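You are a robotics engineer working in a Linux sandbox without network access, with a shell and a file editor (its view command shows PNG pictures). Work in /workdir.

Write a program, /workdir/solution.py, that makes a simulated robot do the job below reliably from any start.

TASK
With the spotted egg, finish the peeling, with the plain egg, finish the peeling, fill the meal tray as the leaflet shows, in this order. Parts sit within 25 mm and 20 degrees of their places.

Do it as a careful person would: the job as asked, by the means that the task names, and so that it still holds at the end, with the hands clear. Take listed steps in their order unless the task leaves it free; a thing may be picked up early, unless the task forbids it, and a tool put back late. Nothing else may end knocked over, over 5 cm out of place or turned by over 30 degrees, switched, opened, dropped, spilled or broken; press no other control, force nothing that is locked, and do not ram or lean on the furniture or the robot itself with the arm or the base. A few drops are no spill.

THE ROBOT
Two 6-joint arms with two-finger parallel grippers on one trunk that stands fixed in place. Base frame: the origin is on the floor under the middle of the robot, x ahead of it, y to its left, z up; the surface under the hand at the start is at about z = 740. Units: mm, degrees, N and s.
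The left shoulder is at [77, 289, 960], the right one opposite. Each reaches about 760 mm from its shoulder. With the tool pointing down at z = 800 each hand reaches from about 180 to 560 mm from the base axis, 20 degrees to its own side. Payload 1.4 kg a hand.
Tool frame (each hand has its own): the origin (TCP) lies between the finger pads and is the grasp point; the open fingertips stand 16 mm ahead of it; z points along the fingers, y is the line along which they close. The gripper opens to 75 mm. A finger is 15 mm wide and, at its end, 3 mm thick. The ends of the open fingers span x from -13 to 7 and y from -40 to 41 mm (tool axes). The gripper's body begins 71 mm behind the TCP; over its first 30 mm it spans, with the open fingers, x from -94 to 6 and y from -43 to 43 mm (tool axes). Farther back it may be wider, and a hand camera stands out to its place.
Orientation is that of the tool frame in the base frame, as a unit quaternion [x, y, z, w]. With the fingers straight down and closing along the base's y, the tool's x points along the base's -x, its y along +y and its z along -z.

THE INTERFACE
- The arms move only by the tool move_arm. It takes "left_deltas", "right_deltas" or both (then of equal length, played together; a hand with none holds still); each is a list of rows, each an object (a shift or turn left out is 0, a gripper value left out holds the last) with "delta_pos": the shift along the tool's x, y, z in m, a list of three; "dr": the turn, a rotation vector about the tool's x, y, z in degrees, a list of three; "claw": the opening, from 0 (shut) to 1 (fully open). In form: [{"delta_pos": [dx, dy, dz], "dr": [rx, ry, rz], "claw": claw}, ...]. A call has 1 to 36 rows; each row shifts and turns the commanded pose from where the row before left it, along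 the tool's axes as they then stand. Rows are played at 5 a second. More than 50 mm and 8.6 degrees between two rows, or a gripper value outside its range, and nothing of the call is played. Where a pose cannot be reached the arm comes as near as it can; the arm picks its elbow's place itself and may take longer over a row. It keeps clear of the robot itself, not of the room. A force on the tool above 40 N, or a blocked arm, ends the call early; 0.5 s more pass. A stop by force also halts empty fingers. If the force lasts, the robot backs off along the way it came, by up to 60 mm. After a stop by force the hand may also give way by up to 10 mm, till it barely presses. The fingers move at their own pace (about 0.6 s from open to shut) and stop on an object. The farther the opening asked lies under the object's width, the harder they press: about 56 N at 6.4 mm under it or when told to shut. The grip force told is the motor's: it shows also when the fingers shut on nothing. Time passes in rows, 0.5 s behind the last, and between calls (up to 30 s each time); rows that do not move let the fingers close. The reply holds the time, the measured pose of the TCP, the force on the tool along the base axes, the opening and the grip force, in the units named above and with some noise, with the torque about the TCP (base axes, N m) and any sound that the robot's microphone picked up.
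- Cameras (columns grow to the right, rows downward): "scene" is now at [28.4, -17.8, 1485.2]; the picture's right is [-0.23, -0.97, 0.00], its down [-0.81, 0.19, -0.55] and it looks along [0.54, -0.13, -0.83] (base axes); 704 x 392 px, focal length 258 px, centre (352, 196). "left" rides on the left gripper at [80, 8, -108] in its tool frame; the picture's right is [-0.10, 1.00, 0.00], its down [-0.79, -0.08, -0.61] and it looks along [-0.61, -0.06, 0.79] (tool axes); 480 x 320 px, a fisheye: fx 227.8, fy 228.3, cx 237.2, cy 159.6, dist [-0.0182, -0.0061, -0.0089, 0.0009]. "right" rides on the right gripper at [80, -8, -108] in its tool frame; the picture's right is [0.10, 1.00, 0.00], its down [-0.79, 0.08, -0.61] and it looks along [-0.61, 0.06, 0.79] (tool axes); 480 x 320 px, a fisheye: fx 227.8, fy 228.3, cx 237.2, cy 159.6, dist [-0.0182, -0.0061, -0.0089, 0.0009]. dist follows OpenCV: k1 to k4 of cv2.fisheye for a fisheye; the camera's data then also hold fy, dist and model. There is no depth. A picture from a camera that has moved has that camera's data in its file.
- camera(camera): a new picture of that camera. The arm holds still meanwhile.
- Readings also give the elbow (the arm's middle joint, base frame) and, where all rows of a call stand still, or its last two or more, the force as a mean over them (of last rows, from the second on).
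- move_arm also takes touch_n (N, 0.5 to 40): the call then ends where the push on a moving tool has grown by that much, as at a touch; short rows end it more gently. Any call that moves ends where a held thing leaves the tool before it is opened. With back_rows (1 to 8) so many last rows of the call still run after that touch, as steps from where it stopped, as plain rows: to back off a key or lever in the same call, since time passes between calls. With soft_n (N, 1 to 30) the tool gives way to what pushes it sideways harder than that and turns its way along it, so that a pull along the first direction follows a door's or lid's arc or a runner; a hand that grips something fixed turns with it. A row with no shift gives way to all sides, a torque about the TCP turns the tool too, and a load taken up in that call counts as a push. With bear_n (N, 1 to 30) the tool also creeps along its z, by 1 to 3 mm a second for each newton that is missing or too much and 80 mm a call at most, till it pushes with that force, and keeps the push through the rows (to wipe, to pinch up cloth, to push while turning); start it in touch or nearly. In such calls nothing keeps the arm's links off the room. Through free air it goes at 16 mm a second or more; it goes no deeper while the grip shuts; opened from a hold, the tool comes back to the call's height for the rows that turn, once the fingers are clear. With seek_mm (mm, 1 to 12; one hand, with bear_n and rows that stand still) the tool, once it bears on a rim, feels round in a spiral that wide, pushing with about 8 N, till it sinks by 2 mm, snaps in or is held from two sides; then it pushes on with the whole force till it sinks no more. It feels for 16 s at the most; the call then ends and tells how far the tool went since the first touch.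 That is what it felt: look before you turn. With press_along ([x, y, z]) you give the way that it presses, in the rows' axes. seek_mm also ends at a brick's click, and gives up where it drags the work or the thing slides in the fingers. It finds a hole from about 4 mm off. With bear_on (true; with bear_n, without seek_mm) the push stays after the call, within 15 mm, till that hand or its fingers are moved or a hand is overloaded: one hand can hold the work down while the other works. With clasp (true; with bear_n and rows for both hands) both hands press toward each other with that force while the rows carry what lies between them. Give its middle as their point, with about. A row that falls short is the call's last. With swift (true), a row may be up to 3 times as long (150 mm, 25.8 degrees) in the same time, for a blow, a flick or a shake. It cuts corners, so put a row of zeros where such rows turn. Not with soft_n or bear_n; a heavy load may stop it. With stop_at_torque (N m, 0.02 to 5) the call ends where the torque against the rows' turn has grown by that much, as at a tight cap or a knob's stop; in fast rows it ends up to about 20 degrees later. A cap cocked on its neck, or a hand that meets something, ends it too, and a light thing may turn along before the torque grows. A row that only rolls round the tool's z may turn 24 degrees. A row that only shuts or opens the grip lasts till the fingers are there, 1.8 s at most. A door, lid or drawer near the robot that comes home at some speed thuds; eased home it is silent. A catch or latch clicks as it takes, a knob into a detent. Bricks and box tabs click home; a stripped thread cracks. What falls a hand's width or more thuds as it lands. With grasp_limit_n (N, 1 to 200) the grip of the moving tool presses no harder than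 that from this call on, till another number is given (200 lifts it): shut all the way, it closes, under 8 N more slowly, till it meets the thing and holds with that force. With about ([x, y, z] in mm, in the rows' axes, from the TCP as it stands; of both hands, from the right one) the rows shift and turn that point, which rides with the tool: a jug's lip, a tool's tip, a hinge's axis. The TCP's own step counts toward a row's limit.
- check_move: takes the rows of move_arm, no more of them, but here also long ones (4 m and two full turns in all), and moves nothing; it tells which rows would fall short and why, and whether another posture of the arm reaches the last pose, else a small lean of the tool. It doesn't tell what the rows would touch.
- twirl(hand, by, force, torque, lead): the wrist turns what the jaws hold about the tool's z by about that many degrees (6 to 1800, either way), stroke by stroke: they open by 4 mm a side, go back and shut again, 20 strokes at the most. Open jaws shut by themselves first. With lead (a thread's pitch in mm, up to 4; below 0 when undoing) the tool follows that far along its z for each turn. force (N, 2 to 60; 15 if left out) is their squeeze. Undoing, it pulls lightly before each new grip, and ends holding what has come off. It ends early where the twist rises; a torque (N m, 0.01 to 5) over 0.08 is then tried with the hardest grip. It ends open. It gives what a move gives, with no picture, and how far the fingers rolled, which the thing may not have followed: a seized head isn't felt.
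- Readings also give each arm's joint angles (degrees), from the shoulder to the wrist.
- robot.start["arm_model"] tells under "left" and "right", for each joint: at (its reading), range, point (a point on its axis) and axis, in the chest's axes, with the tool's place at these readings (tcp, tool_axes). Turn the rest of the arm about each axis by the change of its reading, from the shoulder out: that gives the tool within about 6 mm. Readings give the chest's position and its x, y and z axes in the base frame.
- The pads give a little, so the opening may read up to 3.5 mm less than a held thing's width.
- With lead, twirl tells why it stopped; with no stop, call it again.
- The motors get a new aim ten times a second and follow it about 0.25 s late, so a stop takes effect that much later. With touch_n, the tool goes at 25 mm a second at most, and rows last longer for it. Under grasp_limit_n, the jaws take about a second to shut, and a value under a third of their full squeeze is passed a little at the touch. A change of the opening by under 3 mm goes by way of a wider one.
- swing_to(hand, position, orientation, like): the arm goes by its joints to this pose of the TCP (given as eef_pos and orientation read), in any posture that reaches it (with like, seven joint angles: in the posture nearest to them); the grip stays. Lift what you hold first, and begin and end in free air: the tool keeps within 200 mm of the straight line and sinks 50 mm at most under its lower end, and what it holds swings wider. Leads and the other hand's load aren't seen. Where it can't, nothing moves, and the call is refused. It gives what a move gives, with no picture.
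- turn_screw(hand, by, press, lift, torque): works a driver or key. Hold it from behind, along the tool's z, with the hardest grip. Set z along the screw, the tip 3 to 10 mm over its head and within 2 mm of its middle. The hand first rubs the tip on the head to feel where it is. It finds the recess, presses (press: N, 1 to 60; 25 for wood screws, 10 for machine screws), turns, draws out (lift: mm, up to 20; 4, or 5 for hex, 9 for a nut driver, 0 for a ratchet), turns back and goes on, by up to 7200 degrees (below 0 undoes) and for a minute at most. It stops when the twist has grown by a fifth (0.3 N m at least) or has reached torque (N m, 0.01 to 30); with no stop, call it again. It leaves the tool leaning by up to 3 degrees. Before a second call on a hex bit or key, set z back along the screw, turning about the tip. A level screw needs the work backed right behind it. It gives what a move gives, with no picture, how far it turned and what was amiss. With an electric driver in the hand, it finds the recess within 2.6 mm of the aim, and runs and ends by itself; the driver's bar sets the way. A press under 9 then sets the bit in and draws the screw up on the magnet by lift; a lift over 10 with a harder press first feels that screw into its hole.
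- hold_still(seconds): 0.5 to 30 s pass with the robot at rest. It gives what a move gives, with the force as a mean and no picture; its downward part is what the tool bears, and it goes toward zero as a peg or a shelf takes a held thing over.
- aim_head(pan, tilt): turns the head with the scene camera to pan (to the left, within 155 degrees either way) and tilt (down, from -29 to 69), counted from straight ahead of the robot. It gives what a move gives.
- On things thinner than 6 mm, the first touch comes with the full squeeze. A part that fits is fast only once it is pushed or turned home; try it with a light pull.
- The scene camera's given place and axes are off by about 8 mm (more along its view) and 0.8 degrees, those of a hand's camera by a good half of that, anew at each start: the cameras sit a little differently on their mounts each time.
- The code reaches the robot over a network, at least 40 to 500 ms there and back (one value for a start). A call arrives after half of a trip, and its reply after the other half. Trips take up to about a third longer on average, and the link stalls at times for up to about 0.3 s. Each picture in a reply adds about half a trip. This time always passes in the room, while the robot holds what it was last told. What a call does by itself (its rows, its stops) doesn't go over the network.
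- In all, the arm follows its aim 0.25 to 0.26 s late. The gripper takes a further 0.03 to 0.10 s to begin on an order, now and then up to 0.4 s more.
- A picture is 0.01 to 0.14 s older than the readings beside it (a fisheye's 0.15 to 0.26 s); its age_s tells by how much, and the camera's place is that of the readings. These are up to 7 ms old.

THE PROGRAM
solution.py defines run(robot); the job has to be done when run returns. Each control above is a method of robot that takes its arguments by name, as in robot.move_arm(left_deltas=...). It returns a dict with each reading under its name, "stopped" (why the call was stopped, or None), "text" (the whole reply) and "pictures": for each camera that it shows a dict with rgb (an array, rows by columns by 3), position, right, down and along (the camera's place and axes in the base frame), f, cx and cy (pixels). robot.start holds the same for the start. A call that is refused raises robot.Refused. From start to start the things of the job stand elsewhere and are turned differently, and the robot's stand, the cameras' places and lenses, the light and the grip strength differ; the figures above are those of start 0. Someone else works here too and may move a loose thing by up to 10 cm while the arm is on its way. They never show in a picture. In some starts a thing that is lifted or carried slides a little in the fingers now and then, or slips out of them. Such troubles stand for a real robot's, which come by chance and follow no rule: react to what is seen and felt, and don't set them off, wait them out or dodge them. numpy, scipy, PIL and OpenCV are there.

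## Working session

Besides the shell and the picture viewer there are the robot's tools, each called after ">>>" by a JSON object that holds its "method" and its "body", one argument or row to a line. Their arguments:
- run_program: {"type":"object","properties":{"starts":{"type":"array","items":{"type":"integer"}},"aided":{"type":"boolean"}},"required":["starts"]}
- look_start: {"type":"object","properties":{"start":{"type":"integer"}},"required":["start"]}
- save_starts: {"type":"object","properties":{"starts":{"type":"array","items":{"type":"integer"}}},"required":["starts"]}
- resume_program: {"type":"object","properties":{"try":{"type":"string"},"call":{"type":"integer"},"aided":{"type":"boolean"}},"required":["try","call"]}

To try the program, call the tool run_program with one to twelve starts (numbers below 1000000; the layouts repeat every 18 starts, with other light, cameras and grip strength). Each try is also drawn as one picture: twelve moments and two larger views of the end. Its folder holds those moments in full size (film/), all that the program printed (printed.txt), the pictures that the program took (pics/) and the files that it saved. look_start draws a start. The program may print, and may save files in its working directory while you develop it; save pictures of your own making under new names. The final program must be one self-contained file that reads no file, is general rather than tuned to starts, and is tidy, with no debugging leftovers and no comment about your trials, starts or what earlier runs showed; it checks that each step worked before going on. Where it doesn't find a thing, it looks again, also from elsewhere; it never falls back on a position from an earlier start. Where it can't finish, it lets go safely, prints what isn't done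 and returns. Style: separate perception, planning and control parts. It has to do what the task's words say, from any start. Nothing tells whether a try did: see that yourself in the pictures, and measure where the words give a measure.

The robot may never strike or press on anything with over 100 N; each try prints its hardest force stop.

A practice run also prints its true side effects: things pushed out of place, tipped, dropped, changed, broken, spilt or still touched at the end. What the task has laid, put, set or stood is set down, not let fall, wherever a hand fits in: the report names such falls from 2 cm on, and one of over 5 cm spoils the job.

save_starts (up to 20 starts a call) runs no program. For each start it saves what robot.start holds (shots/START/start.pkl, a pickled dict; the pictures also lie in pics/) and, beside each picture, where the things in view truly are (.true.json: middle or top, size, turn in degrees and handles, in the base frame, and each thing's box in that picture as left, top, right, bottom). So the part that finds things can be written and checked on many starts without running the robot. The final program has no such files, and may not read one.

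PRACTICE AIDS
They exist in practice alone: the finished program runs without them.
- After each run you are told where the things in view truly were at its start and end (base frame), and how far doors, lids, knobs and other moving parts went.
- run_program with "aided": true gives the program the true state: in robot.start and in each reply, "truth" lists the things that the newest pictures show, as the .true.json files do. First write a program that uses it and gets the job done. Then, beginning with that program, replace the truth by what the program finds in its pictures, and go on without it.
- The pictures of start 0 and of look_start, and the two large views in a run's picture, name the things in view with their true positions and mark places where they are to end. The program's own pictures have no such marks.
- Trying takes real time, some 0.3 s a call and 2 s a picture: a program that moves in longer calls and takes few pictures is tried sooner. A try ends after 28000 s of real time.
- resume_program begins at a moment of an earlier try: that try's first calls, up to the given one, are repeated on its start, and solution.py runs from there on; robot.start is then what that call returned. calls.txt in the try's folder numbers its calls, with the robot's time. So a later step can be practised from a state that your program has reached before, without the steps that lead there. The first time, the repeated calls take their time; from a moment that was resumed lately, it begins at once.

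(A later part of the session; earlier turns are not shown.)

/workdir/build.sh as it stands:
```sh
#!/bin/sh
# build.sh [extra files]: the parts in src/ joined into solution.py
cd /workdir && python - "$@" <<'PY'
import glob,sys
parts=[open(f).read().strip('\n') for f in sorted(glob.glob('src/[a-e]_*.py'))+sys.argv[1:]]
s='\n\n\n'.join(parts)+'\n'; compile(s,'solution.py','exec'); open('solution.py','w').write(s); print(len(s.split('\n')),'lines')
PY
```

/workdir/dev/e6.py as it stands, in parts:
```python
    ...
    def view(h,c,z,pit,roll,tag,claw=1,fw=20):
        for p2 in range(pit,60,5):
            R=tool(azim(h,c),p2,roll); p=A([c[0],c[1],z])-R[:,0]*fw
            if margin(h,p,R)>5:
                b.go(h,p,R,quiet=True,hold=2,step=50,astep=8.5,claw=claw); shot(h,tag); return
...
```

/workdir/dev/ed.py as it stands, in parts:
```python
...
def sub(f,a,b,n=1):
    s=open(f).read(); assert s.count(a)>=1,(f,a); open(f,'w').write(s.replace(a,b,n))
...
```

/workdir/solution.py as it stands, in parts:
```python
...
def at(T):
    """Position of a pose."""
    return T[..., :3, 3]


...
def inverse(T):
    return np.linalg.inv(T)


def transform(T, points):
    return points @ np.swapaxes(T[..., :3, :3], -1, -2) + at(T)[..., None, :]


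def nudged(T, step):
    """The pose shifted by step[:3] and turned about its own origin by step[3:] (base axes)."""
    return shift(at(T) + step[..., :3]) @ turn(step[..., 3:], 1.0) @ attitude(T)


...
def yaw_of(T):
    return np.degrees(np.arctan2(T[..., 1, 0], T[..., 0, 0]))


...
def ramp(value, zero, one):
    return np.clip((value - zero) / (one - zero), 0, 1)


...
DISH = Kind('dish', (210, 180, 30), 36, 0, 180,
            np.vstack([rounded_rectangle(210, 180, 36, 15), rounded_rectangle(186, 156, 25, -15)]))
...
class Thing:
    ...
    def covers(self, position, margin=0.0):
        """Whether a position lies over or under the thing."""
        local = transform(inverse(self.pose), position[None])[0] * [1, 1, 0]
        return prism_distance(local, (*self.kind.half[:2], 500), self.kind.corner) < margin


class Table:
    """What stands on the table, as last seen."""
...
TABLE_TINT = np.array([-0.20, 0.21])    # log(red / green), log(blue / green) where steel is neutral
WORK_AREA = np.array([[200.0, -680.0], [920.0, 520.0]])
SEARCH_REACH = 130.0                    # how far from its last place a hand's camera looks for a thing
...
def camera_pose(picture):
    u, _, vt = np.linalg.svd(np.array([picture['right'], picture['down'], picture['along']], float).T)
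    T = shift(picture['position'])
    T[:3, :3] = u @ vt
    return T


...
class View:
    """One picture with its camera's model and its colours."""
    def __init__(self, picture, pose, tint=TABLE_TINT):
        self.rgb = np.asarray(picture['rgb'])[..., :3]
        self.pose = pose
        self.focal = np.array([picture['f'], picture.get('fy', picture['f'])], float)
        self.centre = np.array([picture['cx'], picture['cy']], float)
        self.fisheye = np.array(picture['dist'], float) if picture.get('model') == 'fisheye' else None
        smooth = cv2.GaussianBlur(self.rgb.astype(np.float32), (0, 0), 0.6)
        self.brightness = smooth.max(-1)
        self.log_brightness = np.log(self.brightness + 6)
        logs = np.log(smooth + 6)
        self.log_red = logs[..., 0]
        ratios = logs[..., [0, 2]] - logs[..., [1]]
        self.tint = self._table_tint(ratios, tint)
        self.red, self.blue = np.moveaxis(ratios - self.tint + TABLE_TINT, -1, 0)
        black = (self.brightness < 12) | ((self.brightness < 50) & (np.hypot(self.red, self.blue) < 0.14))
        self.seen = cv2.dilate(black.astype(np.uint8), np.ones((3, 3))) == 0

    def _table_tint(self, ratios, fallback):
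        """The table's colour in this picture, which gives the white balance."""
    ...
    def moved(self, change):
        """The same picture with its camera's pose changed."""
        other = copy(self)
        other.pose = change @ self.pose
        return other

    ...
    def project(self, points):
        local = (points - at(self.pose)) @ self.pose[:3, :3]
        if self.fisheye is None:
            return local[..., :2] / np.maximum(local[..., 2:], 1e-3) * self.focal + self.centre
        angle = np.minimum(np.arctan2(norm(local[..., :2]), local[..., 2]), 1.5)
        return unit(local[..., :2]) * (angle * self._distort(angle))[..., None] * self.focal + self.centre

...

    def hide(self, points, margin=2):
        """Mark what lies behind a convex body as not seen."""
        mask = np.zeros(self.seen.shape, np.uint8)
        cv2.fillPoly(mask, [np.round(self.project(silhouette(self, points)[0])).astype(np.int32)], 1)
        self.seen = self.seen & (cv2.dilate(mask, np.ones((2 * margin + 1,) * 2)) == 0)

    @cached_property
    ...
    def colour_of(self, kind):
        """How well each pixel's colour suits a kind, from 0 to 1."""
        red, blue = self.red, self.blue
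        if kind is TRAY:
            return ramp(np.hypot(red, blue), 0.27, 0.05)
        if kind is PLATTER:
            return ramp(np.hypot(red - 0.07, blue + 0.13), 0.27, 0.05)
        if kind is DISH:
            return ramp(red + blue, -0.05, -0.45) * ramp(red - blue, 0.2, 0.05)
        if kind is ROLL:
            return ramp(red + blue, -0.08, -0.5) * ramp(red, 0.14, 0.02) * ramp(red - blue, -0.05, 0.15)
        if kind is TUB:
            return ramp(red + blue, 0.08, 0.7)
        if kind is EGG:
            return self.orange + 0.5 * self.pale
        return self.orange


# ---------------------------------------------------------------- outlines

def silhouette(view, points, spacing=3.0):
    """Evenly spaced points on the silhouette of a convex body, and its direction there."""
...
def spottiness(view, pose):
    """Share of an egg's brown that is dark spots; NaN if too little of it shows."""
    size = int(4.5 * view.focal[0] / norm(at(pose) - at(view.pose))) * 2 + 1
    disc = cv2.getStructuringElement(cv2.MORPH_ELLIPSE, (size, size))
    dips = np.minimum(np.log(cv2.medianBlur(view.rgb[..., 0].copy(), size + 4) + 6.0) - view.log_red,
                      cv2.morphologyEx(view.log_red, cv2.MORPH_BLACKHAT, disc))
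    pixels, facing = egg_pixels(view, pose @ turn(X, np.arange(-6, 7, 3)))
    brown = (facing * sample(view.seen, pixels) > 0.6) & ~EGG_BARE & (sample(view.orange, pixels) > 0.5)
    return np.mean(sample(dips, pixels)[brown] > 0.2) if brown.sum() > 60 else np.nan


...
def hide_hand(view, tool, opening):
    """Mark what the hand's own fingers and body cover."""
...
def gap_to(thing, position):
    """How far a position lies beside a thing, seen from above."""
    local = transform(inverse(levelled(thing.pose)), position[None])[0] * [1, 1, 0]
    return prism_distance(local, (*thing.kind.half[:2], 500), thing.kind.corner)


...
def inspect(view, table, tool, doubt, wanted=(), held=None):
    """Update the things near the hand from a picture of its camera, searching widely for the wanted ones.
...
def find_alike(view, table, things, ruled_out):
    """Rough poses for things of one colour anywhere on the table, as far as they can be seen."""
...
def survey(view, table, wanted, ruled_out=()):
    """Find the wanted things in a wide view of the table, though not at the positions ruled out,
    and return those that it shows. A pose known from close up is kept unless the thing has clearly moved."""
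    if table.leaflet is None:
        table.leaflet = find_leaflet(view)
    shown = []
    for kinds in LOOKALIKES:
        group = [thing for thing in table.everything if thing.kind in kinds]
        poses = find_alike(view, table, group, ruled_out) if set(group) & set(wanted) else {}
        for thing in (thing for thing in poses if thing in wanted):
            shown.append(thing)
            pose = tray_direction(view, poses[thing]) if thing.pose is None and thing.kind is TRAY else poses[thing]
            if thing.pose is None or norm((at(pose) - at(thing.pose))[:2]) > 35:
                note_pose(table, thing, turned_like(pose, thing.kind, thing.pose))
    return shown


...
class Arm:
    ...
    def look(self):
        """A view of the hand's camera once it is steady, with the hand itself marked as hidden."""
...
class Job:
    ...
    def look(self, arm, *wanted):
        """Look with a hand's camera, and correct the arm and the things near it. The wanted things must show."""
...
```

View /workdir/tmp/a.png

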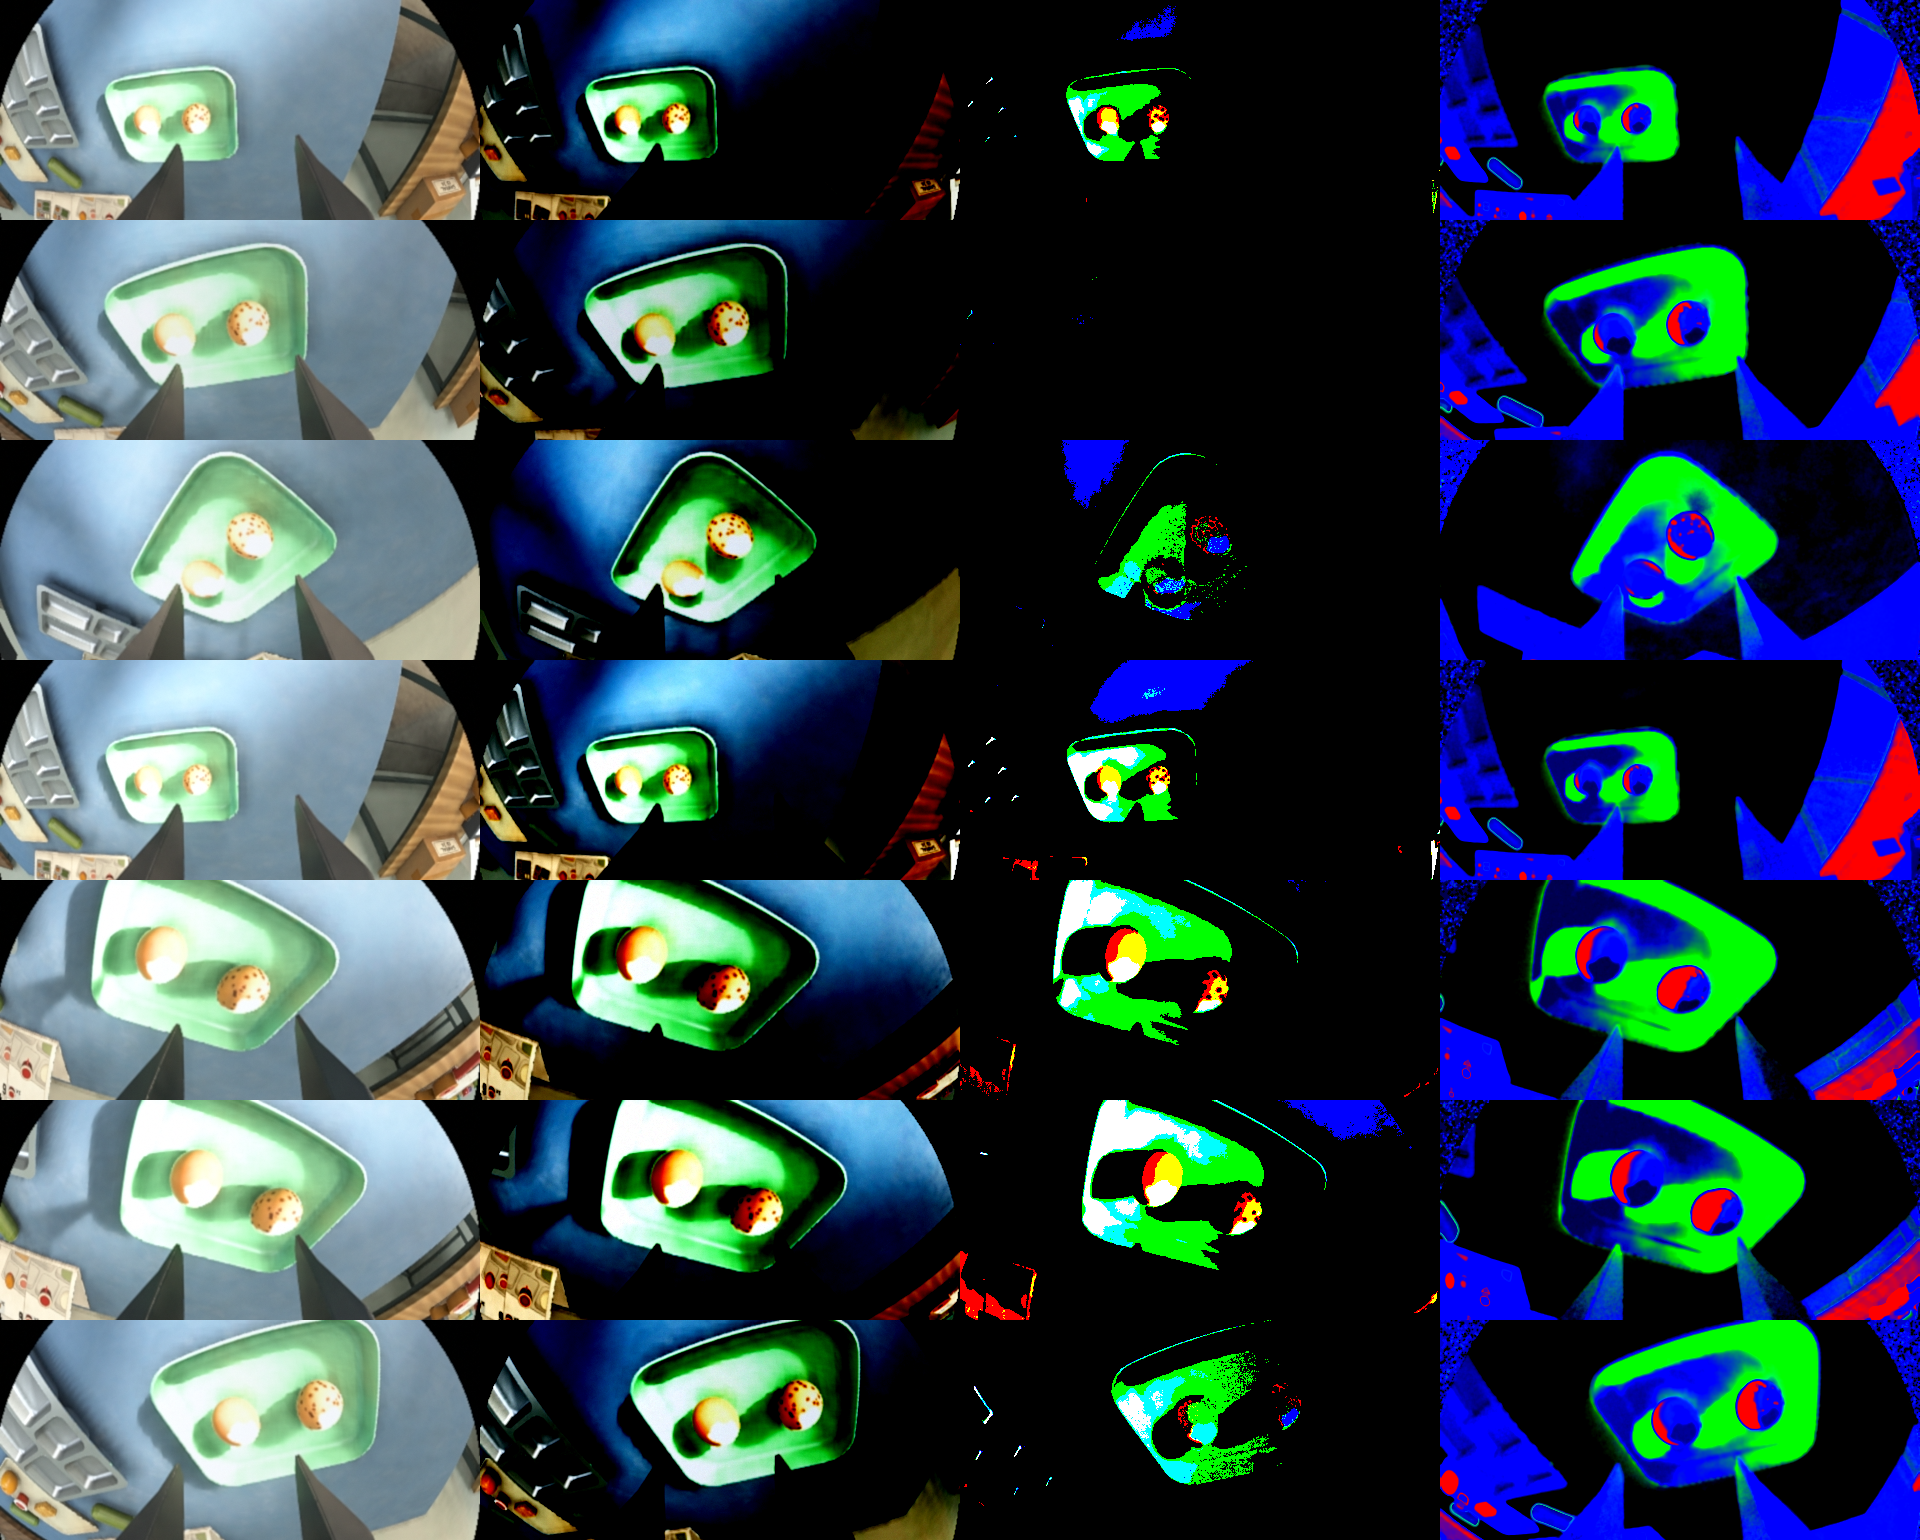

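```bash
cd /workdir && grep -n "View(\|litter\|raggedness\|fit_held\|inspect(\|survey(" src/[acde]*.py; sed -n '/^class Job/,/def serve/p' src/e_job.py | head -420
```

```text
src/a_geometry.py:363:        self.litter = np.zeros(DISH_FLOOR.shape[:2])    # 1 where loose shell was last seen on the dish's floor
src/c_planning.py:259:    costs = grasps.cost + posture_cost(arm, grasps.tool) + litter_at(table, fingertips, 16).sum(-1) / 50
src/c_planning.py:420:                + litter_at(table, at(poses), 34) / 25 + 20 * ramp(way, 80, 50) * table.dish.covers(at(thing.pose)))
src/c_planning.py:608:        return (litter_at(table, at(poses), 26) / 25 + litter_at(table, beside, 14).sum(-1) / 100
src/c_planning.py:620:        return litter_at(table, at(poses), 24) / 40 + 16 * ramp(beyond, 60, -20) ** 2 + norm(at(poses) - at(egg.pose)) / 60
src/d_control.py:259:        view = View(picture, camera_pose(picture), self.tint)
src/e_job.py:73:            yield View(picture, camera_pose(picture))
src/e_job.py:83:            survey(view, table, [thing for thing in table.everything if thing.pose is None])
src/e_job.py:94:            pose = fit_held(view, self.held, tool)
src/e_job.py:98:        self.shown, error = inspect(view, self.table, tool, (4, 2) if arm.gaugings else (8, 3), wanted, self.held)
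src/e_job.py:127:            if not survey(view, self.table, [thing], ruled_out):
src/e_job.py:337:        hover, before = arm.pose, litter_at(table, at(spot)[None], 36)
src/e_job.py:340:            return litter_at(table, at(spot)[None], 36) > before + SHELL_AREA
src/e_job.py:367:        if raggedness(arm.look(), egg) > RAGGED:
class Job:
    def __init__(self, robot):
        self.robot = robot
        self.table = Table()
        self.arms = [Arm(robot, hand) for hand in SIDE]
        self.active = self.arms[0]      # the arm that moved last
        self.held = None                # the thing in its hand
        self.hold = None                # the pose of that thing in the tool's frame
        self.held_width = 0.0
        self.setback = None             # the setback that is still to be recovered from
        self.shown = []                 # the things that the last look showed
        self.drawn = []                 # the vessels that have been drawn nearer
        self.returned = []              # an egg for each time that shell came along with it

    # ------------------------------------------------------------ moving about

    def travel(self, arm, goal, opening=FULL_OPENING):
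        """Take an arm over the things to a pose, with the other arm out of the way."""
        for other in self.arms:
            if other is not arm:
                self.park(other)
        self.fly(arm, goal, opening)

    def fly(self, arm, goal, opening=FULL_OPENING):
        self.active = arm
        if self.held is None:
            arm.fly(plan_path(self.table, arm, goal, opening), 0, opening)
        else:
            arm.fly(plan_path(self.table, arm, goal, arm.opening, self.held), 4)
            self.track(arm)

    def is_parked(self, arm):
        return norm(at(arm.pose) - at(parking(arm.hand))) < 40

    def park(self, *arms):
        for arm in arms:
            if not self.is_parked(arm):
                self.fly(arm, parking(arm.hand))

    def track(self, arm):
        """Let the held thing's pose follow the hand."""
        if self.held is not None:
            self.held.pose = arm.pose @ self.hold

    def is_holding(self, arm):
        return self.held is not None and arm.opening > self.held_width - 14

    # ------------------------------------------------------------ looking

    def wide_views(self):
        """Views of the whole table: the scene camera's with several aims, then those of the hands."""
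        for pan, tilt in HEAD_AIMS:
            self.park(*self.arms)
            self.robot.aim_head(pan=pan, tilt=tilt)
            picture = self.robot.camera(camera='scene')['pictures']['scene']
            yield View(picture, camera_pose(picture))
        for arm in self.arms:
            for tool in lookouts(arm.hand):
                self.travel(arm, tool)
                yield arm.look()

    def find_all(self):
        """Look over the table, from one place after another, until everything has been seen."""
        table = self.table
        for view in self.wide_views():
            survey(view, table, [thing for thing in table.everything if thing.pose is None])
            if table.things == table.everything:
                return

    def look(self, arm, *wanted):
        """Look with a hand's camera, and correct the arm and the things near it. The wanted things must show."""
        view, tool = arm.look(), arm.pose
        if self.held is not None:
            if not self.is_holding(arm):
                raise Setback(f'the {self.held.name} has slipped out')
            self.track(arm)
            pose = fit_held(view, self.held, tool)
            if pose is not None:
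                self.held.pose, self.hold = pose, inverse(tool) @ pose
            hide_food(view, self.held)
        self.shown, error = inspect(view, self.table, tool, (4, 2) if arm.gaugings else (8, 3), wanted, self.held)
        arm.correct(error, any(thing.kind in HOLLOWS for thing in self.shown))
        self.track(arm)
        for thing in wanted:
            if thing not in self.shown:
                raise Lost(thing)
        return view.moved(arm.pose @ inverse(tool))

    def overlook(self, thing, *more, plan=viewpoint):
        """A view from above that shows a thing, and maybe more."""
        require(thing, *more)
        move = cheapest(self.arms, partial(plan, self.table, thing))
        if move is None:
            raise Stuck(thing)
        self.travel(move.arm, move.place)
        return self.look(move.arm, thing, *more)

    def examine(self, *things):
        """Like overlook, from other sides if need be; None if no view shows the things."""
        views = []
        return views[0] if self.persist(lambda: views.append(self.overlook(*things)), lambda: views, 4) else None

    def seek(self, thing):
        """Look for a lost thing where it last was, then wherever a wide view shows one like it; False if in vain."""
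        last, ruled_out = thing.pose, []
        with suppress(Setback):
            self.overlook(thing)
            return True
        for view in self.wide_views():
            if not survey(view, self.table, [thing], ruled_out):
                continue
            with suppress(Lost):
                if thing.pose is not last:
                    self.overlook(thing)
                return True
            ruled_out.append(at(thing.pose))
            if last is None:
                thing.pose = None
            else:
                note_pose(self.table, thing, last)
                last = thing.pose
        return False

    # ------------------------------------------------------------ gripping

    def approach(self, thing, move, plan, above=raised, opening=FULL_OPENING):
        """Bring the hand over a thing, and return the move as `plan(arm, bound)` renews it after each look."""
        arm = move.arm
        for looks in range(6):
            self.travel(arm, above(move.grasp.tool), opening)
            self.look(arm, thing)
            move = plan(arm, np.inf)
            if move is None:
                raise Setback(f'no way to get at the {thing.name}')
            if is_close(arm.pose, above(move.grasp.tool), looks):
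                return move
        raise Setback(f'the hand did not come to rest over the {thing.name}')

    def reach_for(self, thing, move, plan):
        """Bring the open fingers just above a thing, and aim them for the last time."""
        move = self.approach(thing, move, plan)
        grasp, before = move.grasp, thing.pose
        move.arm.come_over(grasp.tool, LAST_LOOK, raised, grasp.width + 2 * grasp.gap)
        self.look(move.arm, thing)
        if norm(at(thing.pose) - at(before)) > 12:
            raise Setback(f'the {thing.name} has moved')
        grasp.tool = shift(at(thing.pose) - at(before)) @ grasp.tool
        return move

    def pick_up(self, thing, grasps_of, places_for, force):
        """Take a thing with a grasp that suits one of the places that `places_for(arm, fine)` gives;
        returns the move, or None if no arm has one."""
        def plan(arm, bound):
            return plan_move(self.table, arm, thing, grasps_of(thing), places_for(arm, False), bound)

        move = cheapest(self.arms, plan)
        if move is None:
            return None
        move = self.reach_for(thing, move, plan)
        arm, grasp = move.arm, move.grasp
        arm.come_down(grasp.tool)
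        if is_scoop(grasp.tool):
            arm.scoop(grasp.tool, SCOOP_DEPTH, grasp.width + 4)
        else:
            arm.settle(grasp.tool, 2.0)
        arm.grip(force)
        if not -9 < arm.opening - grasp.width < 7:
            raise Missed(thing)
        self.held, self.held_width, thing.fallen = thing, arm.opening, False
        self.hold = gripped(thing, grasp.tool if is_scoop(grasp.tool) else arm.pose)
        self.lift(arm)
        return move

    def lift(self, arm):
        """Lift the held thing to the height at which it is carried."""
        self.track(arm)
        position = at(self.held.pose)
        arm.rise(max(0, self.table.at_rest(self.held.kind, position)[2] + CARRY_HEIGHT - position[2]))
        self.track(arm)

    def placing(self, arm, places_for):
        """The tool's pose for the best of the places that the held thing can be brought to."""
        grasp = Grasps(arm.pose[None], np.array([arm.opening + 1]), np.array([RELEASE_GAP]), np.zeros(1))
        move = best_place(self.table, arm, self.held, grasp, places_for(arm, True))
        if move is None:
            raise Setback(f'no room to set the {self.held.name} down')
        return move.place

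    def carry(self, arm, place, places_for, *vessel):
        """Carry the held thing over a place, renewing that after each look; returns the place."""
        for looks in range(5):
            self.travel(arm, lifted(place, CARRY_HEIGHT))
            self.look(arm, *vessel)
            place = self.placing(arm, places_for)
            if is_close(arm.pose, lifted(place, CARRY_HEIGHT), looks):
                break
        return place

    def lay_down(self, arm, place, places_for, *vessel):
        """Set the held thing down at the best of the places, and see where it has come to rest."""
        thing = self.held
        place = self.carry(arm, place, places_for, *vessel)
        arm.come_over(place, LAST_LOOK, lifted)
        arm.take_up_slack()
        arm.go(lifted(place, -2), 9)
        self.let_go(arm, release_opening(self.table, thing, arm.pose, arm.opening + 1.5))
        self.look(arm, thing)

    def let_go(self, arm, opening, pressed=False):
        """Open the fingers as far as there is room, lift the hand if it is among the things, and open it fully.
        A hand that may be `pressed` on something goes straight up first, so as not to drag it along.
        Fingers that can't open then have lifted a vessel from inside, and set it down again."""
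        self.track(arm)
        if self.held is not None:
            note_pose(self.table, self.held, self.held.pose)
            self.held = None
        for egg in self.table.eggs:
            egg.certainty = 0.0
        low, width = arm.pose, arm.opening
        arm.release(opening)
        if at(low)[2] < TABLE_Z + 75:
            if pressed:
                arm.rise(15)
            arm.go(raised(arm.pose, HOVER + 5), 15)
        arm.set_fingers(FULL_OPENING, 2)
        if arm.opening < FULL_OPENING - 3:
            arm.go(low, 6)
            arm.set_fingers(width + 1.5)
            raise Setback('the fingers were wedged')

    def transfer(self, thing, grasps_of, places_for, *vessel, force=FIRM_FORCE):
        """Move a thing to one of the places; False if no arm can."""
        dish = self.table.dish
        among_shell = thing.peeled and dish.covers(at(thing.pose))
        move = self.pick_up(thing, grasps_of, places_for, EGG_FORCE if thing.kind is EGG else force)
        if move is None:
            return False
        if among_shell and not dish.covers(at(move.place)) and self.returned.count(thing) < 3:
            self.check_for_shell(move.arm)
        self.lay_down(move.arm, move.place, places_for, *vessel)
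        return True

    def draw_nearer(self, thing):
        """Draw a thing a little nearer with the shut fingers, laid on top of a food or dipped into a vessel;
        False if no arm can. No vessel is drawn twice."""
        is_vessel = thing.kind in HOLLOWS
        plan = partial(plan_tug if is_vessel else plan_draw, self.table, thing)
        move = None if thing in self.drawn else cheapest(self.arms, plan)
        if move is None:
            return False
        move = self.approach(thing, move, plan, lifted, 0.0)
        self.drawn += [thing] * is_vessel
        move.arm.draw(move.grasp.tool, move.place, 0 if is_vessel else DRAW_DEPTH)
        self.look(move.arm, thing)
        return True

    # ------------------------------------------------------------ setbacks

    def set_aside(self, arm):
        """Set the held thing down at the nearest free place."""
        self.lift(arm)
        self.look(arm)
        places = spare_places(self.table, self.held)
        self.lay_down(arm, self.placing(arm, lambda arm, fine: places), lambda arm, fine: places)

    def recover(self):
        """After a setback: set down what is held, lift the hand clear, and find what was lost."""
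        arm, thing, tray = self.active, self.held, self.table.tray
        arm.shunned.append(arm.pose)
        arm.wait_for_fingers()
        if self.is_holding(arm):
            self.set_aside(arm)
        else:
            if thing is not None:
                thing.fallen = tray.pose is not None and tray.covers(at(arm.pose), 80)
            self.let_go(arm, arm.opening + 10, pressed=True)
            if thing is not None:
                self.look(arm, thing)
        if isinstance(self.setback, Lost):
            if not self.seek(self.setback.thing):
                raise Gone(f'the {self.setback.thing.name} is nowhere to be seen')
            for food in self.table.contents(self.setback.thing):
                if food not in self.shown:
                    self.seek(food)
        self.setback = None

    def persist(self, step, done, tries):
        """Repeat a step until it is done, with a recovery after each setback."""
        for arm in self.arms:
            arm.shunned = []
        while tries > 0:
            try:
                if self.setback is not None:
                    self.recover()
                if not done():
                    step()
                if done():
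                    return True
                tries -= 1
            except Setback as setback:
                print('Setback:', setback)
                self.setback = setback
                tries -= setback.tries_used
        return False

    # ------------------------------------------------------------ peeling

    def scour_egg(self, egg, piece, work):
        """Take an egg up and rub a piece of its shell off on the floor of the dish, until that is seen to lie there."""
        table = self.table

        def scouring(arm, fine):
            return scouring_places(table, arm, egg, piece)

        move = self.pick_up(egg, side_grasps, scouring, SCOUR_FORCE)
        if move is None:
            return self.turn_egg(egg)
        arm = move.arm
        spot = self.carry(arm, move.place, scouring, table.dish) @ self.hold
        hover, before = arm.pose, litter_at(table, at(spot)[None], 36)

        def came_off():
            return litter_at(table, at(spot)[None], 36) > before + SHELL_AREA

        for depth in SCOUR_DEPTHS:
            place = spot @ inverse(self.hold)
            arm.come_over(place, LAST_LOOK, lifted)
            arm.scour(place, depth, SCOUR_SWAY + 5)
            work[piece] -= 0.3 if piece == UNDERSIDE else 0.2
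            arm.go(hover, 12)
            self.look(arm)
            if came_off():
                work[piece] = 0
                break
        self.put_back(arm)
        if came_off():
            work[piece] = 0

    def put_back(self, arm):
        """Lay the held egg at a clean place in the dish."""
        def resting(arm, fine):
            return resting_places(self.table, arm, self.held)

        self.lay_down(arm, self.placing(arm, resting), resting, self.table.dish)

    def check_for_shell(self, arm):
        """Look at the held egg against the bare table, and put it back if a loose piece has come along."""
        egg = self.held
        self.travel(arm, showing_pose(self.table, arm, egg))
        if raggedness(arm.look(), egg) > RAGGED:
            self.returned.append(egg)
            self.put_back(arm)
            raise Setback(f'a piece of shell came along with the {egg.name}')

    def turn_egg(self, egg):
        """Lay an egg that can't be worked on where it is at a better place in the dish."""
        if not (self.transfer(egg, grasps_for, lambda arm, fine: resting_places(self.table, arm, egg), self.table.dish)
                or self.bring_nearer(egg)):
            raise Stuck(egg)

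    def rub_flanks(self, egg, work):
        """Slide the lightly shut fingers down an egg's flanks, until a whole stroke leaves them parted by two loose pieces."""
        def plan(arm, bound):
            return plan_rub(self.table, arm, egg, bound)

        move = cheapest(self.arms, plan) if self.table.dish.covers(at(egg.pose)) else None
        if move is None:
            return self.turn_egg(egg)
        move = self.reach_for(egg, move, plan)
        arm, top = move.arm, raised(move.grasp.tool, RUB_TO - RUB_FROM - 1)
        arm.come_down(top)
        for _ in range(3):
            arm.settle(top, 2.0)
            arm.grip(RUB_FORCE)
            if not -6 < arm.opening - move.grasp.width < 7:
                raise Missed(egg)
            parted = arm.opening + 1.6 * SHELL_THICKNESS
            stroke = arm.stroke_down(RUB_TO - RUB_FROM)
            work[FLANKS] -= stroke / 25
            if stroke >= RUB_TO - RUB_FROM and arm.opening > parted:
                work[FLANKS] = 0
            if work[FLANKS] <= 0:
                break
            arm.set_fingers(arm.opening + 8)
            arm.go(top, 8)
        self.let_go(arm, release_opening(self.table, egg, arm.pose, arm.opening + 1.5))
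        self.look(arm, egg)

    def peel(self, egg):
        """Take the shell off an egg. A piece is done with once it was seen or felt to come loose,
        or has been rubbed several times as far as a piece needs."""
        work = dict.fromkeys((UNDERSIDE, CAP, FLANKS), 1.0)

        def step():
            require(self.table.dish, egg)
            piece = next(piece for piece in work if work[piece] > 0)
            if piece == FLANKS:
                self.rub_flanks(egg, work)
            else:
                self.scour_egg(egg, piece, work)

        egg.peeled = self.persist(step, lambda: max(work.values()) <= 0, 24)
        return egg.peeled

    # ------------------------------------------------------------ filling the tray

    def bring_nearer(self, thing):
        """Carry a thing that is hard to get at to a handier spot, or draw it there; False if no arm can."""
        if thing not in self.shown:
            self.overlook(thing)
            return True
        distance, wall = distance_out(thing), wall_before(self.table, thing)
        if distance > REMOTE and wall is None and self.draw_nearer(thing) and distance_out(thing) < distance - 4:
            return True
        nearer, force = nearer_places(self.table, thing), FAR_FORCE if thing.kind.period else FIRM_FORCE
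        return (self.transfer(thing, partial(far_grasps, self.table), lambda arm, fine: nearer, force=force)
                or wall is not None and self.draw_nearer(wall) or self.draw_nearer(thing))

    def stand_up(self, tub):
        """Turn a tub that has tipped over back toward standing, at a free place."""
```

```bash
cd /workdir && grep -n "^DISH\|^EGG \|^EGG=" src/a_geometry.py; sed -n '/    def look/,/    def correct/p' src/d_control.py; cat dev/ed.py; sed -n 60,200p dev/trace.py; cat dev/ends.py | head -30
```

```text
231:EGG = Kind('egg', (56.5, 44, 44), 22, 22, 360, ovoid((56, 43.4, 43.4), EGG_TAPER))
240:DISH = Kind('dish', (210, 180, 30), 36, 0, 180,
261:DISH_FLOOR = ground_grid((HOLLOWS[DISH][0] + 3 - DISH.half[2]) * Z, DISH.half[:2] - 12, FLOOR_CELL)
    def look(self):
        """A view of the hand's camera once it is steady, with the hand itself marked as hidden."""
        for _ in range(4):
            before = self.reading
            self._play([self.command])
            if norm(step_between(before, self.reading) * [1, 1, 1, 3, 3, 3]) < 2.5:
                break
        picture = self.robot.camera(camera=self.hand)['pictures'][self.hand]
        view = View(picture, camera_pose(picture), self.tint)
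        self.tint = view.tint
        mount = inverse(self.reading) @ view.pose
        if len(self.mounts) < 5 and self.opening > FULL_OPENING - 1.5:
            error = mount_error(view, self.reading)
            if error is not None:
                self.mounts.append(step_between(mount, inverse(self.reading) @ nudged(view.pose, error)))
        view.pose = self.pose @ nudged(mount, np.median(self.mounts or [np.zeros(6)], 0))
        hide_hand(view, self.pose, self.opening)
        return view
A,B,C,D,E=['/workdir/src/'+n for n in ('a_geometry.py','b_perception.py','c_planning.py','d_control.py','e_job.py')]
def sub(f,a,b,n=1):
    s=open(f).read(); assert s.count(a)>=1,(f,a); open(f,'w').write(s.replace(a,b,n))
def between(f,a,b,new):
    s=open(f).read(); i=s.index(a); j=s.index(b,i+1) if b else len(s); open(f,'w').write(s[:i]+new+s[j:])
    def g(*a): go(*a); d = at(s.pose) - at(p); y = unit(p[:3, 1] * [1, 1, 0]); got.append('%.0f/%.0f/%.0f(%.1f)' % (dot(d, y), dot(d, np.cross(Z, y)), d[2], s.opening))
    s.go = g
    try: _sc0(s, p, *a)
    finally: del s.go; _log('scoured', _ang(s.hand, s.pose), *got)
Arm.scour = _sc
_dr0 = Arm.draw
def _dr(s, p, *a):
    go = s.go; got = []
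    def g(*a): go(*a); got.append(str(at(s.pose) - at(p)))
    s.go = g
    try: _dr0(s, p, *a)
    finally: del s.go; _log('drew', at(a[0]) - at(p), *got[-3:-1])
Arm.draw = _dr
_wrap(Arm, 'rest_on_floor', lambda r, t, s, g, d: _log('rested', _ang(s.hand, s.pose), 'miss', step_between(g, s.pose), 'aim', at(s.aim) - at(s.pose)))
_wrap(Arm, 'come_down', lambda r, t, s, g: _log('down', _ang(s.hand, s.pose), 'miss', step_between(g, s.pose)))
_wrap(Arm, 'scoop', lambda r, t, s, g, *a: _log('scooped', _ang(s.hand, s.pose), 'miss', step_between(g, s.pose), 'aim', at(s.aim) - at(s.pose), s.opening))
for _n in ('rub_flanks', 'scour_egg'): _wrap(Job, _n, lambda r, t, s, e, *w: _log('RUB', e.name, np.array(list(w[-1].values())), 'up', e.pose[2, :3] * 10))
_wrap(Job, 'let_go', lambda r, t, s, a, o, **k: _log('let go %.1f' % o))
_wrap(Job, 'serve', lambda r, t, s, f, *a: _log('SERVED', f.name, f.pose is not None and step_between(meal_place(s.table, f), levelled(f.pose))[[0, 1, 5]]))
_wrap(Job, 'peel', lambda r, t, s, e: _log('PEELED', e.name, r))
_wrap(Job, 'draw_nearer', lambda r, t, s, e: _log('DRAWN', e.name, r, at(e.pose), yaw_of(e.pose)))
_wrap(None, 'relay_places', lambda r, t, *a: _log('relay cpu%.1f' % t, r and len(r.cost)))
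_rec0 = Job.recover
def _rec(s):
    _log('SETBACK', s.setback); _S['n'] = _S.get('n', 0) + 1
    if _S['n'] > 14: raise RuntimeError('too many setbacks')
    return _rec0(s)
Job.recover = _rec
_run0 = run
def run(robot):
    try: _run0(_Robot(robot))
    except Exception: _log(_tb.format_exc()); print(_tb.format_exc()[-500:])
    finally: _log('end pics', _S['pics'], 'cpu %.0f' % _time.process_time()); _pickle.dump(_LOOKS, open('looks.pkl', 'wb'))
_MOV = open('moves.txt', 'w', buffering=1); _play0 = Arm._play
def _play(s, commands, *a, **k):
    try: _play0(s, commands, *a, **k)
    finally: print(_S['calls'], len(commands), _ang(s.hand, s.pose), 'cmd-read', step_between(s.reading, commands[-1]), 'trim', s.trim, 'open', s.opening, 'F', s.reply[s.hand + '_ft_force'], 'j', s.reply.get(s.hand + '_joint angles'), file=_MOV)
Arm._play = _play
# ends.py < lines "start  tray x y yaw  spot x y yaw  plain x y yaw  roll x y yaw  roll x y yaw  tempeh x y yaw  tub x y  tangerine x y"
import sys,numpy as np
P=[(-98,55.7,90),(-48.8,55.7,90),(-54.4,-22.7,0),(-54.4,-68.7,0),(78.8,-45.7,0),(22.5,55.7,0),(95.8,55.7,0)]
for l in sys.stdin:
    v=[float(x) for x in l.split()]
    if not v: continue
    s,(tx,ty,ta)=v[0],v[1:4]; v=v[4:19]+[v[19],v[20],ta,v[21],v[22],ta]; c,n=np.cos(np.radians(ta)),np.sin(np.radians(ta))
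    L=[((x-tx)*c+(y-ty)*n,-(x-tx)*n+(y-ty)*c,a-ta) for x,y,a in np.reshape(v,(7,3))]
    L[2:4]=sorted(L[2:4],key=lambda p:-p[1])
    e=[(np.hypot(p[0]-q[0],p[1]-q[1]),abs((p[2]-q[2]+90)%180-90)) for p,q in zip(L,P)]
    print(int(s),' | '.join('%2.0f;%2.0f'%x for x in e),'  worst %.0f mm %.0f deg'%tuple(np.max(e,0)))
```

```bash
cd /workdir && python - <<'EOF'
import sys; sys.path.insert(0,'dev')
from ed import *
sub(B,'''        self.seen = cv2.dilate(black.astype(np.uint8), np.ones((3, 3))) == 0
''','''        self.seen = cv2.dilate(black.astype(np.uint8), np.ones((3, 3))) == 0
        self.whited = np.zeros_like(self.red)       # 1 where glare in the dish has left no colour at all
''')
sub(B,'''    def hide(self, points, margin=2):
        """Mark what lies behind a convex body as not seen."""
        mask = np.zeros(self.seen.shape, np.uint8)
        cv2.fillPoly(mask, [np.round(self.project(silhouette(self, points)[0])).astype(np.int32)], 1)
        self.seen = self.seen & (cv2.dilate(mask, np.ones((2 * margin + 1,) * 2)) == 0)
''','''    def covered_by(self, points, margin=2):
        """Which pixels a convex body covers."""
        mask = np.zeros(self.seen.shape, np.uint8)
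        cv2.fillPoly(mask, [np.round(self.project(silhouette(self, points)[0])).astype(np.int32)], 1)
        return cv2.dilate(mask, np.ones((2 * margin + 1,) * 2)) > 0

    def hide(self, points, margin=2):
        """Mark what lies behind a convex body as not seen."""
        self.seen = self.seen & ~self.covered_by(points, margin)
''')
sub(B,'''            return ramp(red + blue, -0.05, -0.45) * ramp(red - blue, 0.2, 0.05)
''','''            return np.maximum(ramp(red + blue, -0.05, -0.45) * ramp(red - blue, 0.2, 0.05), self.whited)
''')
sub(B,'''# ---------------------------------------------------------------- outlines
''','''def without_glare(view, dish):
    """The view with the colours restored in a dish that strong light has washed out. Channels that have not been
    clipped tell them: the dish's green still falls short of white in red, and the shell's brown in blue."""
    if dish.pose is None:
        return view
    inside = view.covered_by(transform(dish.pose, DISH.outline)) & view.seen
    if inside.sum() < 400:
        return view
    smooth = cv2.GaussianBlur(view.rgb.astype(np.float32), (0, 0), 0.6)
    white = np.percentile(smooth[inside], 98, axis=0).astype(np.float32)
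    no_red, no_green, no_blue = np.moveaxis(white.clip(max(white.max(), 228) - 8) - smooth, -1, 0)
    green = ramp(no_green, 16, 9) * ramp(no_red - no_green, 4, 12) * ramp(no_red - 0.6 * no_blue, 0, 6)
    view.share = np.mean((green * (no_red < 55))[inside])
    if view.share < GLARE_SHARE:
        return view
    around = view.covered_by(transform(dish.pose, DISH.outline * [1.2, 1.2, 2]))
    green *= around
    brown = around * ramp(no_red, 14, 7) * ramp(no_blue - no_red, 8, 18) * (1 - green)
    clear = copy(view)
    clear.whited = around * ramp(np.max([no_red, no_green, no_blue], 0), 22, 14) * (1 - green - brown)
    kept = 1 - green - brown - clear.whited
    clear.red, clear.blue = (kept * plane + green * of_dish + brown * of_shell
                             for plane, of_dish, of_shell in zip((view.red, view.blue), DISH_TINT, SHELL_TINT))
    red = np.maximum(smooth[..., 0] * (1 - 0.3 * green), brown * smooth[..., 2] * np.exp(np.subtract(*SHELL_TINT)))
    clear.red_channel = (0.45 * red).astype(np.uint8)
    clear.log_red = np.log(clear.red_channel + np.float32(6))
    for derived in ('orange', 'pale'):
        vars(clear).pop(derived, None)
    return clear


# ---------------------------------------------------------------- outlines
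''')
sub(B,'''        self.log_red = logs[..., 0]
''','''        self.red_channel, self.log_red = self.rgb[..., 0].copy(), logs[..., 0]
''')
sub(B,'cv2.medianBlur(view.rgb[..., 0].copy(), size + 4)','cv2.medianBlur(view.red_channel, size + 4)')
sub(B,'''WORK_AREA =''','''DISH_TINT = (-0.42, -0.38)
SHELL_TINT = (0.30, -0.48)
GLARE_SHARE = 0.06                      # with so much of it washed out, the dish's colours are restored
WORK_AREA =''')
sub(B,'''        group = [thing for thing in table.everything if thing.kind in kinds]
        poses = find_alike(view, table, group, ruled_out) if''','''        group = [thing for thing in table.everything if thing.kind in kinds]
        poses = find_alike(without_glare(view, table.dish), table, group, ruled_out) if''')
sub(E,'view, tool = arm.look(), arm.pose','view, tool = without_glare(arm.look(), self.table.dish), arm.pose')
EOF
grep -n "view.rgb\|\.rgb" src/*.py; ./build.sh; cp solution.py tmp/newsol.py; cp tmp/solution_069.py solution.py
cat > dev/glare1.py <<'EOF'
# glare1.py RUN step: survey + close-up fits on a run's pictures with and without the glare correction
import sys,glob,json,cv2,copy,numpy as np
sys.path.insert(0,'/workdir/tmp')
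import newsol as S
from scipy.spatial.transform import Rotation
np.set_printoptions(precision=1,suppress=True,linewidth=200)
def load(f):
    j=json.load(open(f[:-3]+'json')); j['rgb']=cv2.imread(f)[...,::-1].copy(); return j
def pose(p,q): T=np.eye(4); T[:3,:3]=Rotation.from_quat(q).as_matrix(); T[:3,3]=p; return T
M={'left':S.inverse(pose([318.1,103.9,961.2],[0.001,1,0.001,0.002]))@S.camera_pose(load('start0/pics/000_left.png')),'right':S.inverse(pose([240.4,-490.6,992.7],[0.001,1,-0.007,-0.002]))@S.camera_pose(load('start0/pics/000_right.png'))}
run=sys.argv[1]; fs=sorted(glob.glob(f'runs/{run}/pics/*.png'),key=lambda f:int(f.split('/')[-1].split('_')[0]))
p=load([f for f in fs if 'scene' in f][1]); table=S.Table(); v=S.View(p,S.camera_pose(p))
print([(t.name,S.at(t.pose)) for t in S.survey(v,table,table.everything) if t.kind in (S.EGG,S.DISH)])
rows=[]; tables=[table,copy.deepcopy(table,{id(k):k for k in vars(S).values() if isinstance(k,S.Kind)})]
for f in [f for f in fs[3:] if 'scene' not in f][:int(sys.argv[3]):int(sys.argv[2])]:
    p=load(f); v=S.View(p,S.camera_pose(p)); tool=v.pose@S.inverse(M[f[:-4].split('_')[-1]]); S.hide_hand(v,tool,75)
    if S.gap_to(table.dish,S.at(tool))>100: continue
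    out=f.split('/')[-1][:5]
    for k,tb in enumerate(tables[:int(sys.argv[4]) if len(sys.argv)>4 else 1]):
        c=S.without_glare(v,tb.dish) if k==0 else v
        shown,err=S.inspect(c,tb,tool,(8,3),(tb.dish,*tb.eggs)); c2=c.moved(S.nudged(tool,err)@S.inverse(tool))
        out+=' share %.2f '%getattr(v,'share',-1)*(k==0)+' '.join((t.name[:4]+str(S.at(t.pose)[:2].round().astype(int))+('y%.0f up%s sp%.2f'%(S.yaw_of(t.pose),t.pose[2,:3],S.spottiness(c2,t.pose)) if t.kind is S.EGG else '')) if t in shown else 'NO-'+t.name[:4] for t in (tb.dish,*tb.eggs))+' litter %d'%(tb.litter.sum()*S.FLOOR_CELL**2)+'\n                 '*(k==0 and len(sys.argv)>4)
        if k==0:
            im=p['rgb'].copy()
            for t in shown:
                for q in c2.project(S.silhouette(c2,S.transform(t.pose,t.kind.outline))[0]): cv2.circle(im,tuple(int(x) for x in q.round()),0,(255,0,255),1)
            cls=(np.dstack([c.orange,c.colour_of(S.DISH),c.pale])*255).clip(0,255).astype(np.uint8); rows.append(np.hstack([im,cls])[:230])
    print(out)
rows=rows[::max(1,len(rows)//12)][:12]
while len(rows)%2: rows.append(0*rows[0])
cv2.imwrite('tmp/a.png',np.vstack([np.hstack(rows[i:i+2]) for i in range(0,len(rows),2)])[...,::-1])
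EOF
time python dev/glare1.py 070_start307 2 70
```

```text
src/b_perception.py:33:        self.rgb = np.asarray(picture['rgb'])[..., :3]
src/b_perception.py:38:        smooth = cv2.GaussianBlur(self.rgb.astype(np.float32), (0, 0), 0.6)
src/b_perception.py:42:        self.red_channel, self.log_red = self.rgb[..., 0].copy(), logs[..., 0]
src/b_perception.py:144:    smooth = cv2.GaussianBlur(view.rgb.astype(np.float32), (0, 0), 0.6)
2830 lines
[('spotted egg', array([ 584.3, -309.5,  766. ])), ('plain egg', array([539.8, 275.6, 762. ]))]
Traceback (most recent call last):
  File "/workdir/dev/glare1.py", line 17, in <module>
    if S.gap_to(table.dish,S.at(tool))>100: continue
       ~~~~~~~~^^^^^^^^^^^^^^^^^^^^^^^
  File "/workdir/tmp/newsol.py", line 1128, in gap_to
    local = transform(inverse(levelled(thing.pose)), position[None])[0] * [1, 1, 0]
                              ~~~~~~~~^^^^^^^^^^^^
  File "/workdir/tmp/newsol.py", line 86, in levelled
    return level(at(T), yaw_of(T))
                 ~~^^^
  File "/workdir/tmp/newsol.py", line 44, in at
    return T[..., :3, 3]
           ~^^^^^^^^^^^^
TypeError: 'NoneType' object is not subscriptable

real	0m2.:00s
user	0m2.758s
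sys	0m0.147s
```

View /workdir/tmp/a.png

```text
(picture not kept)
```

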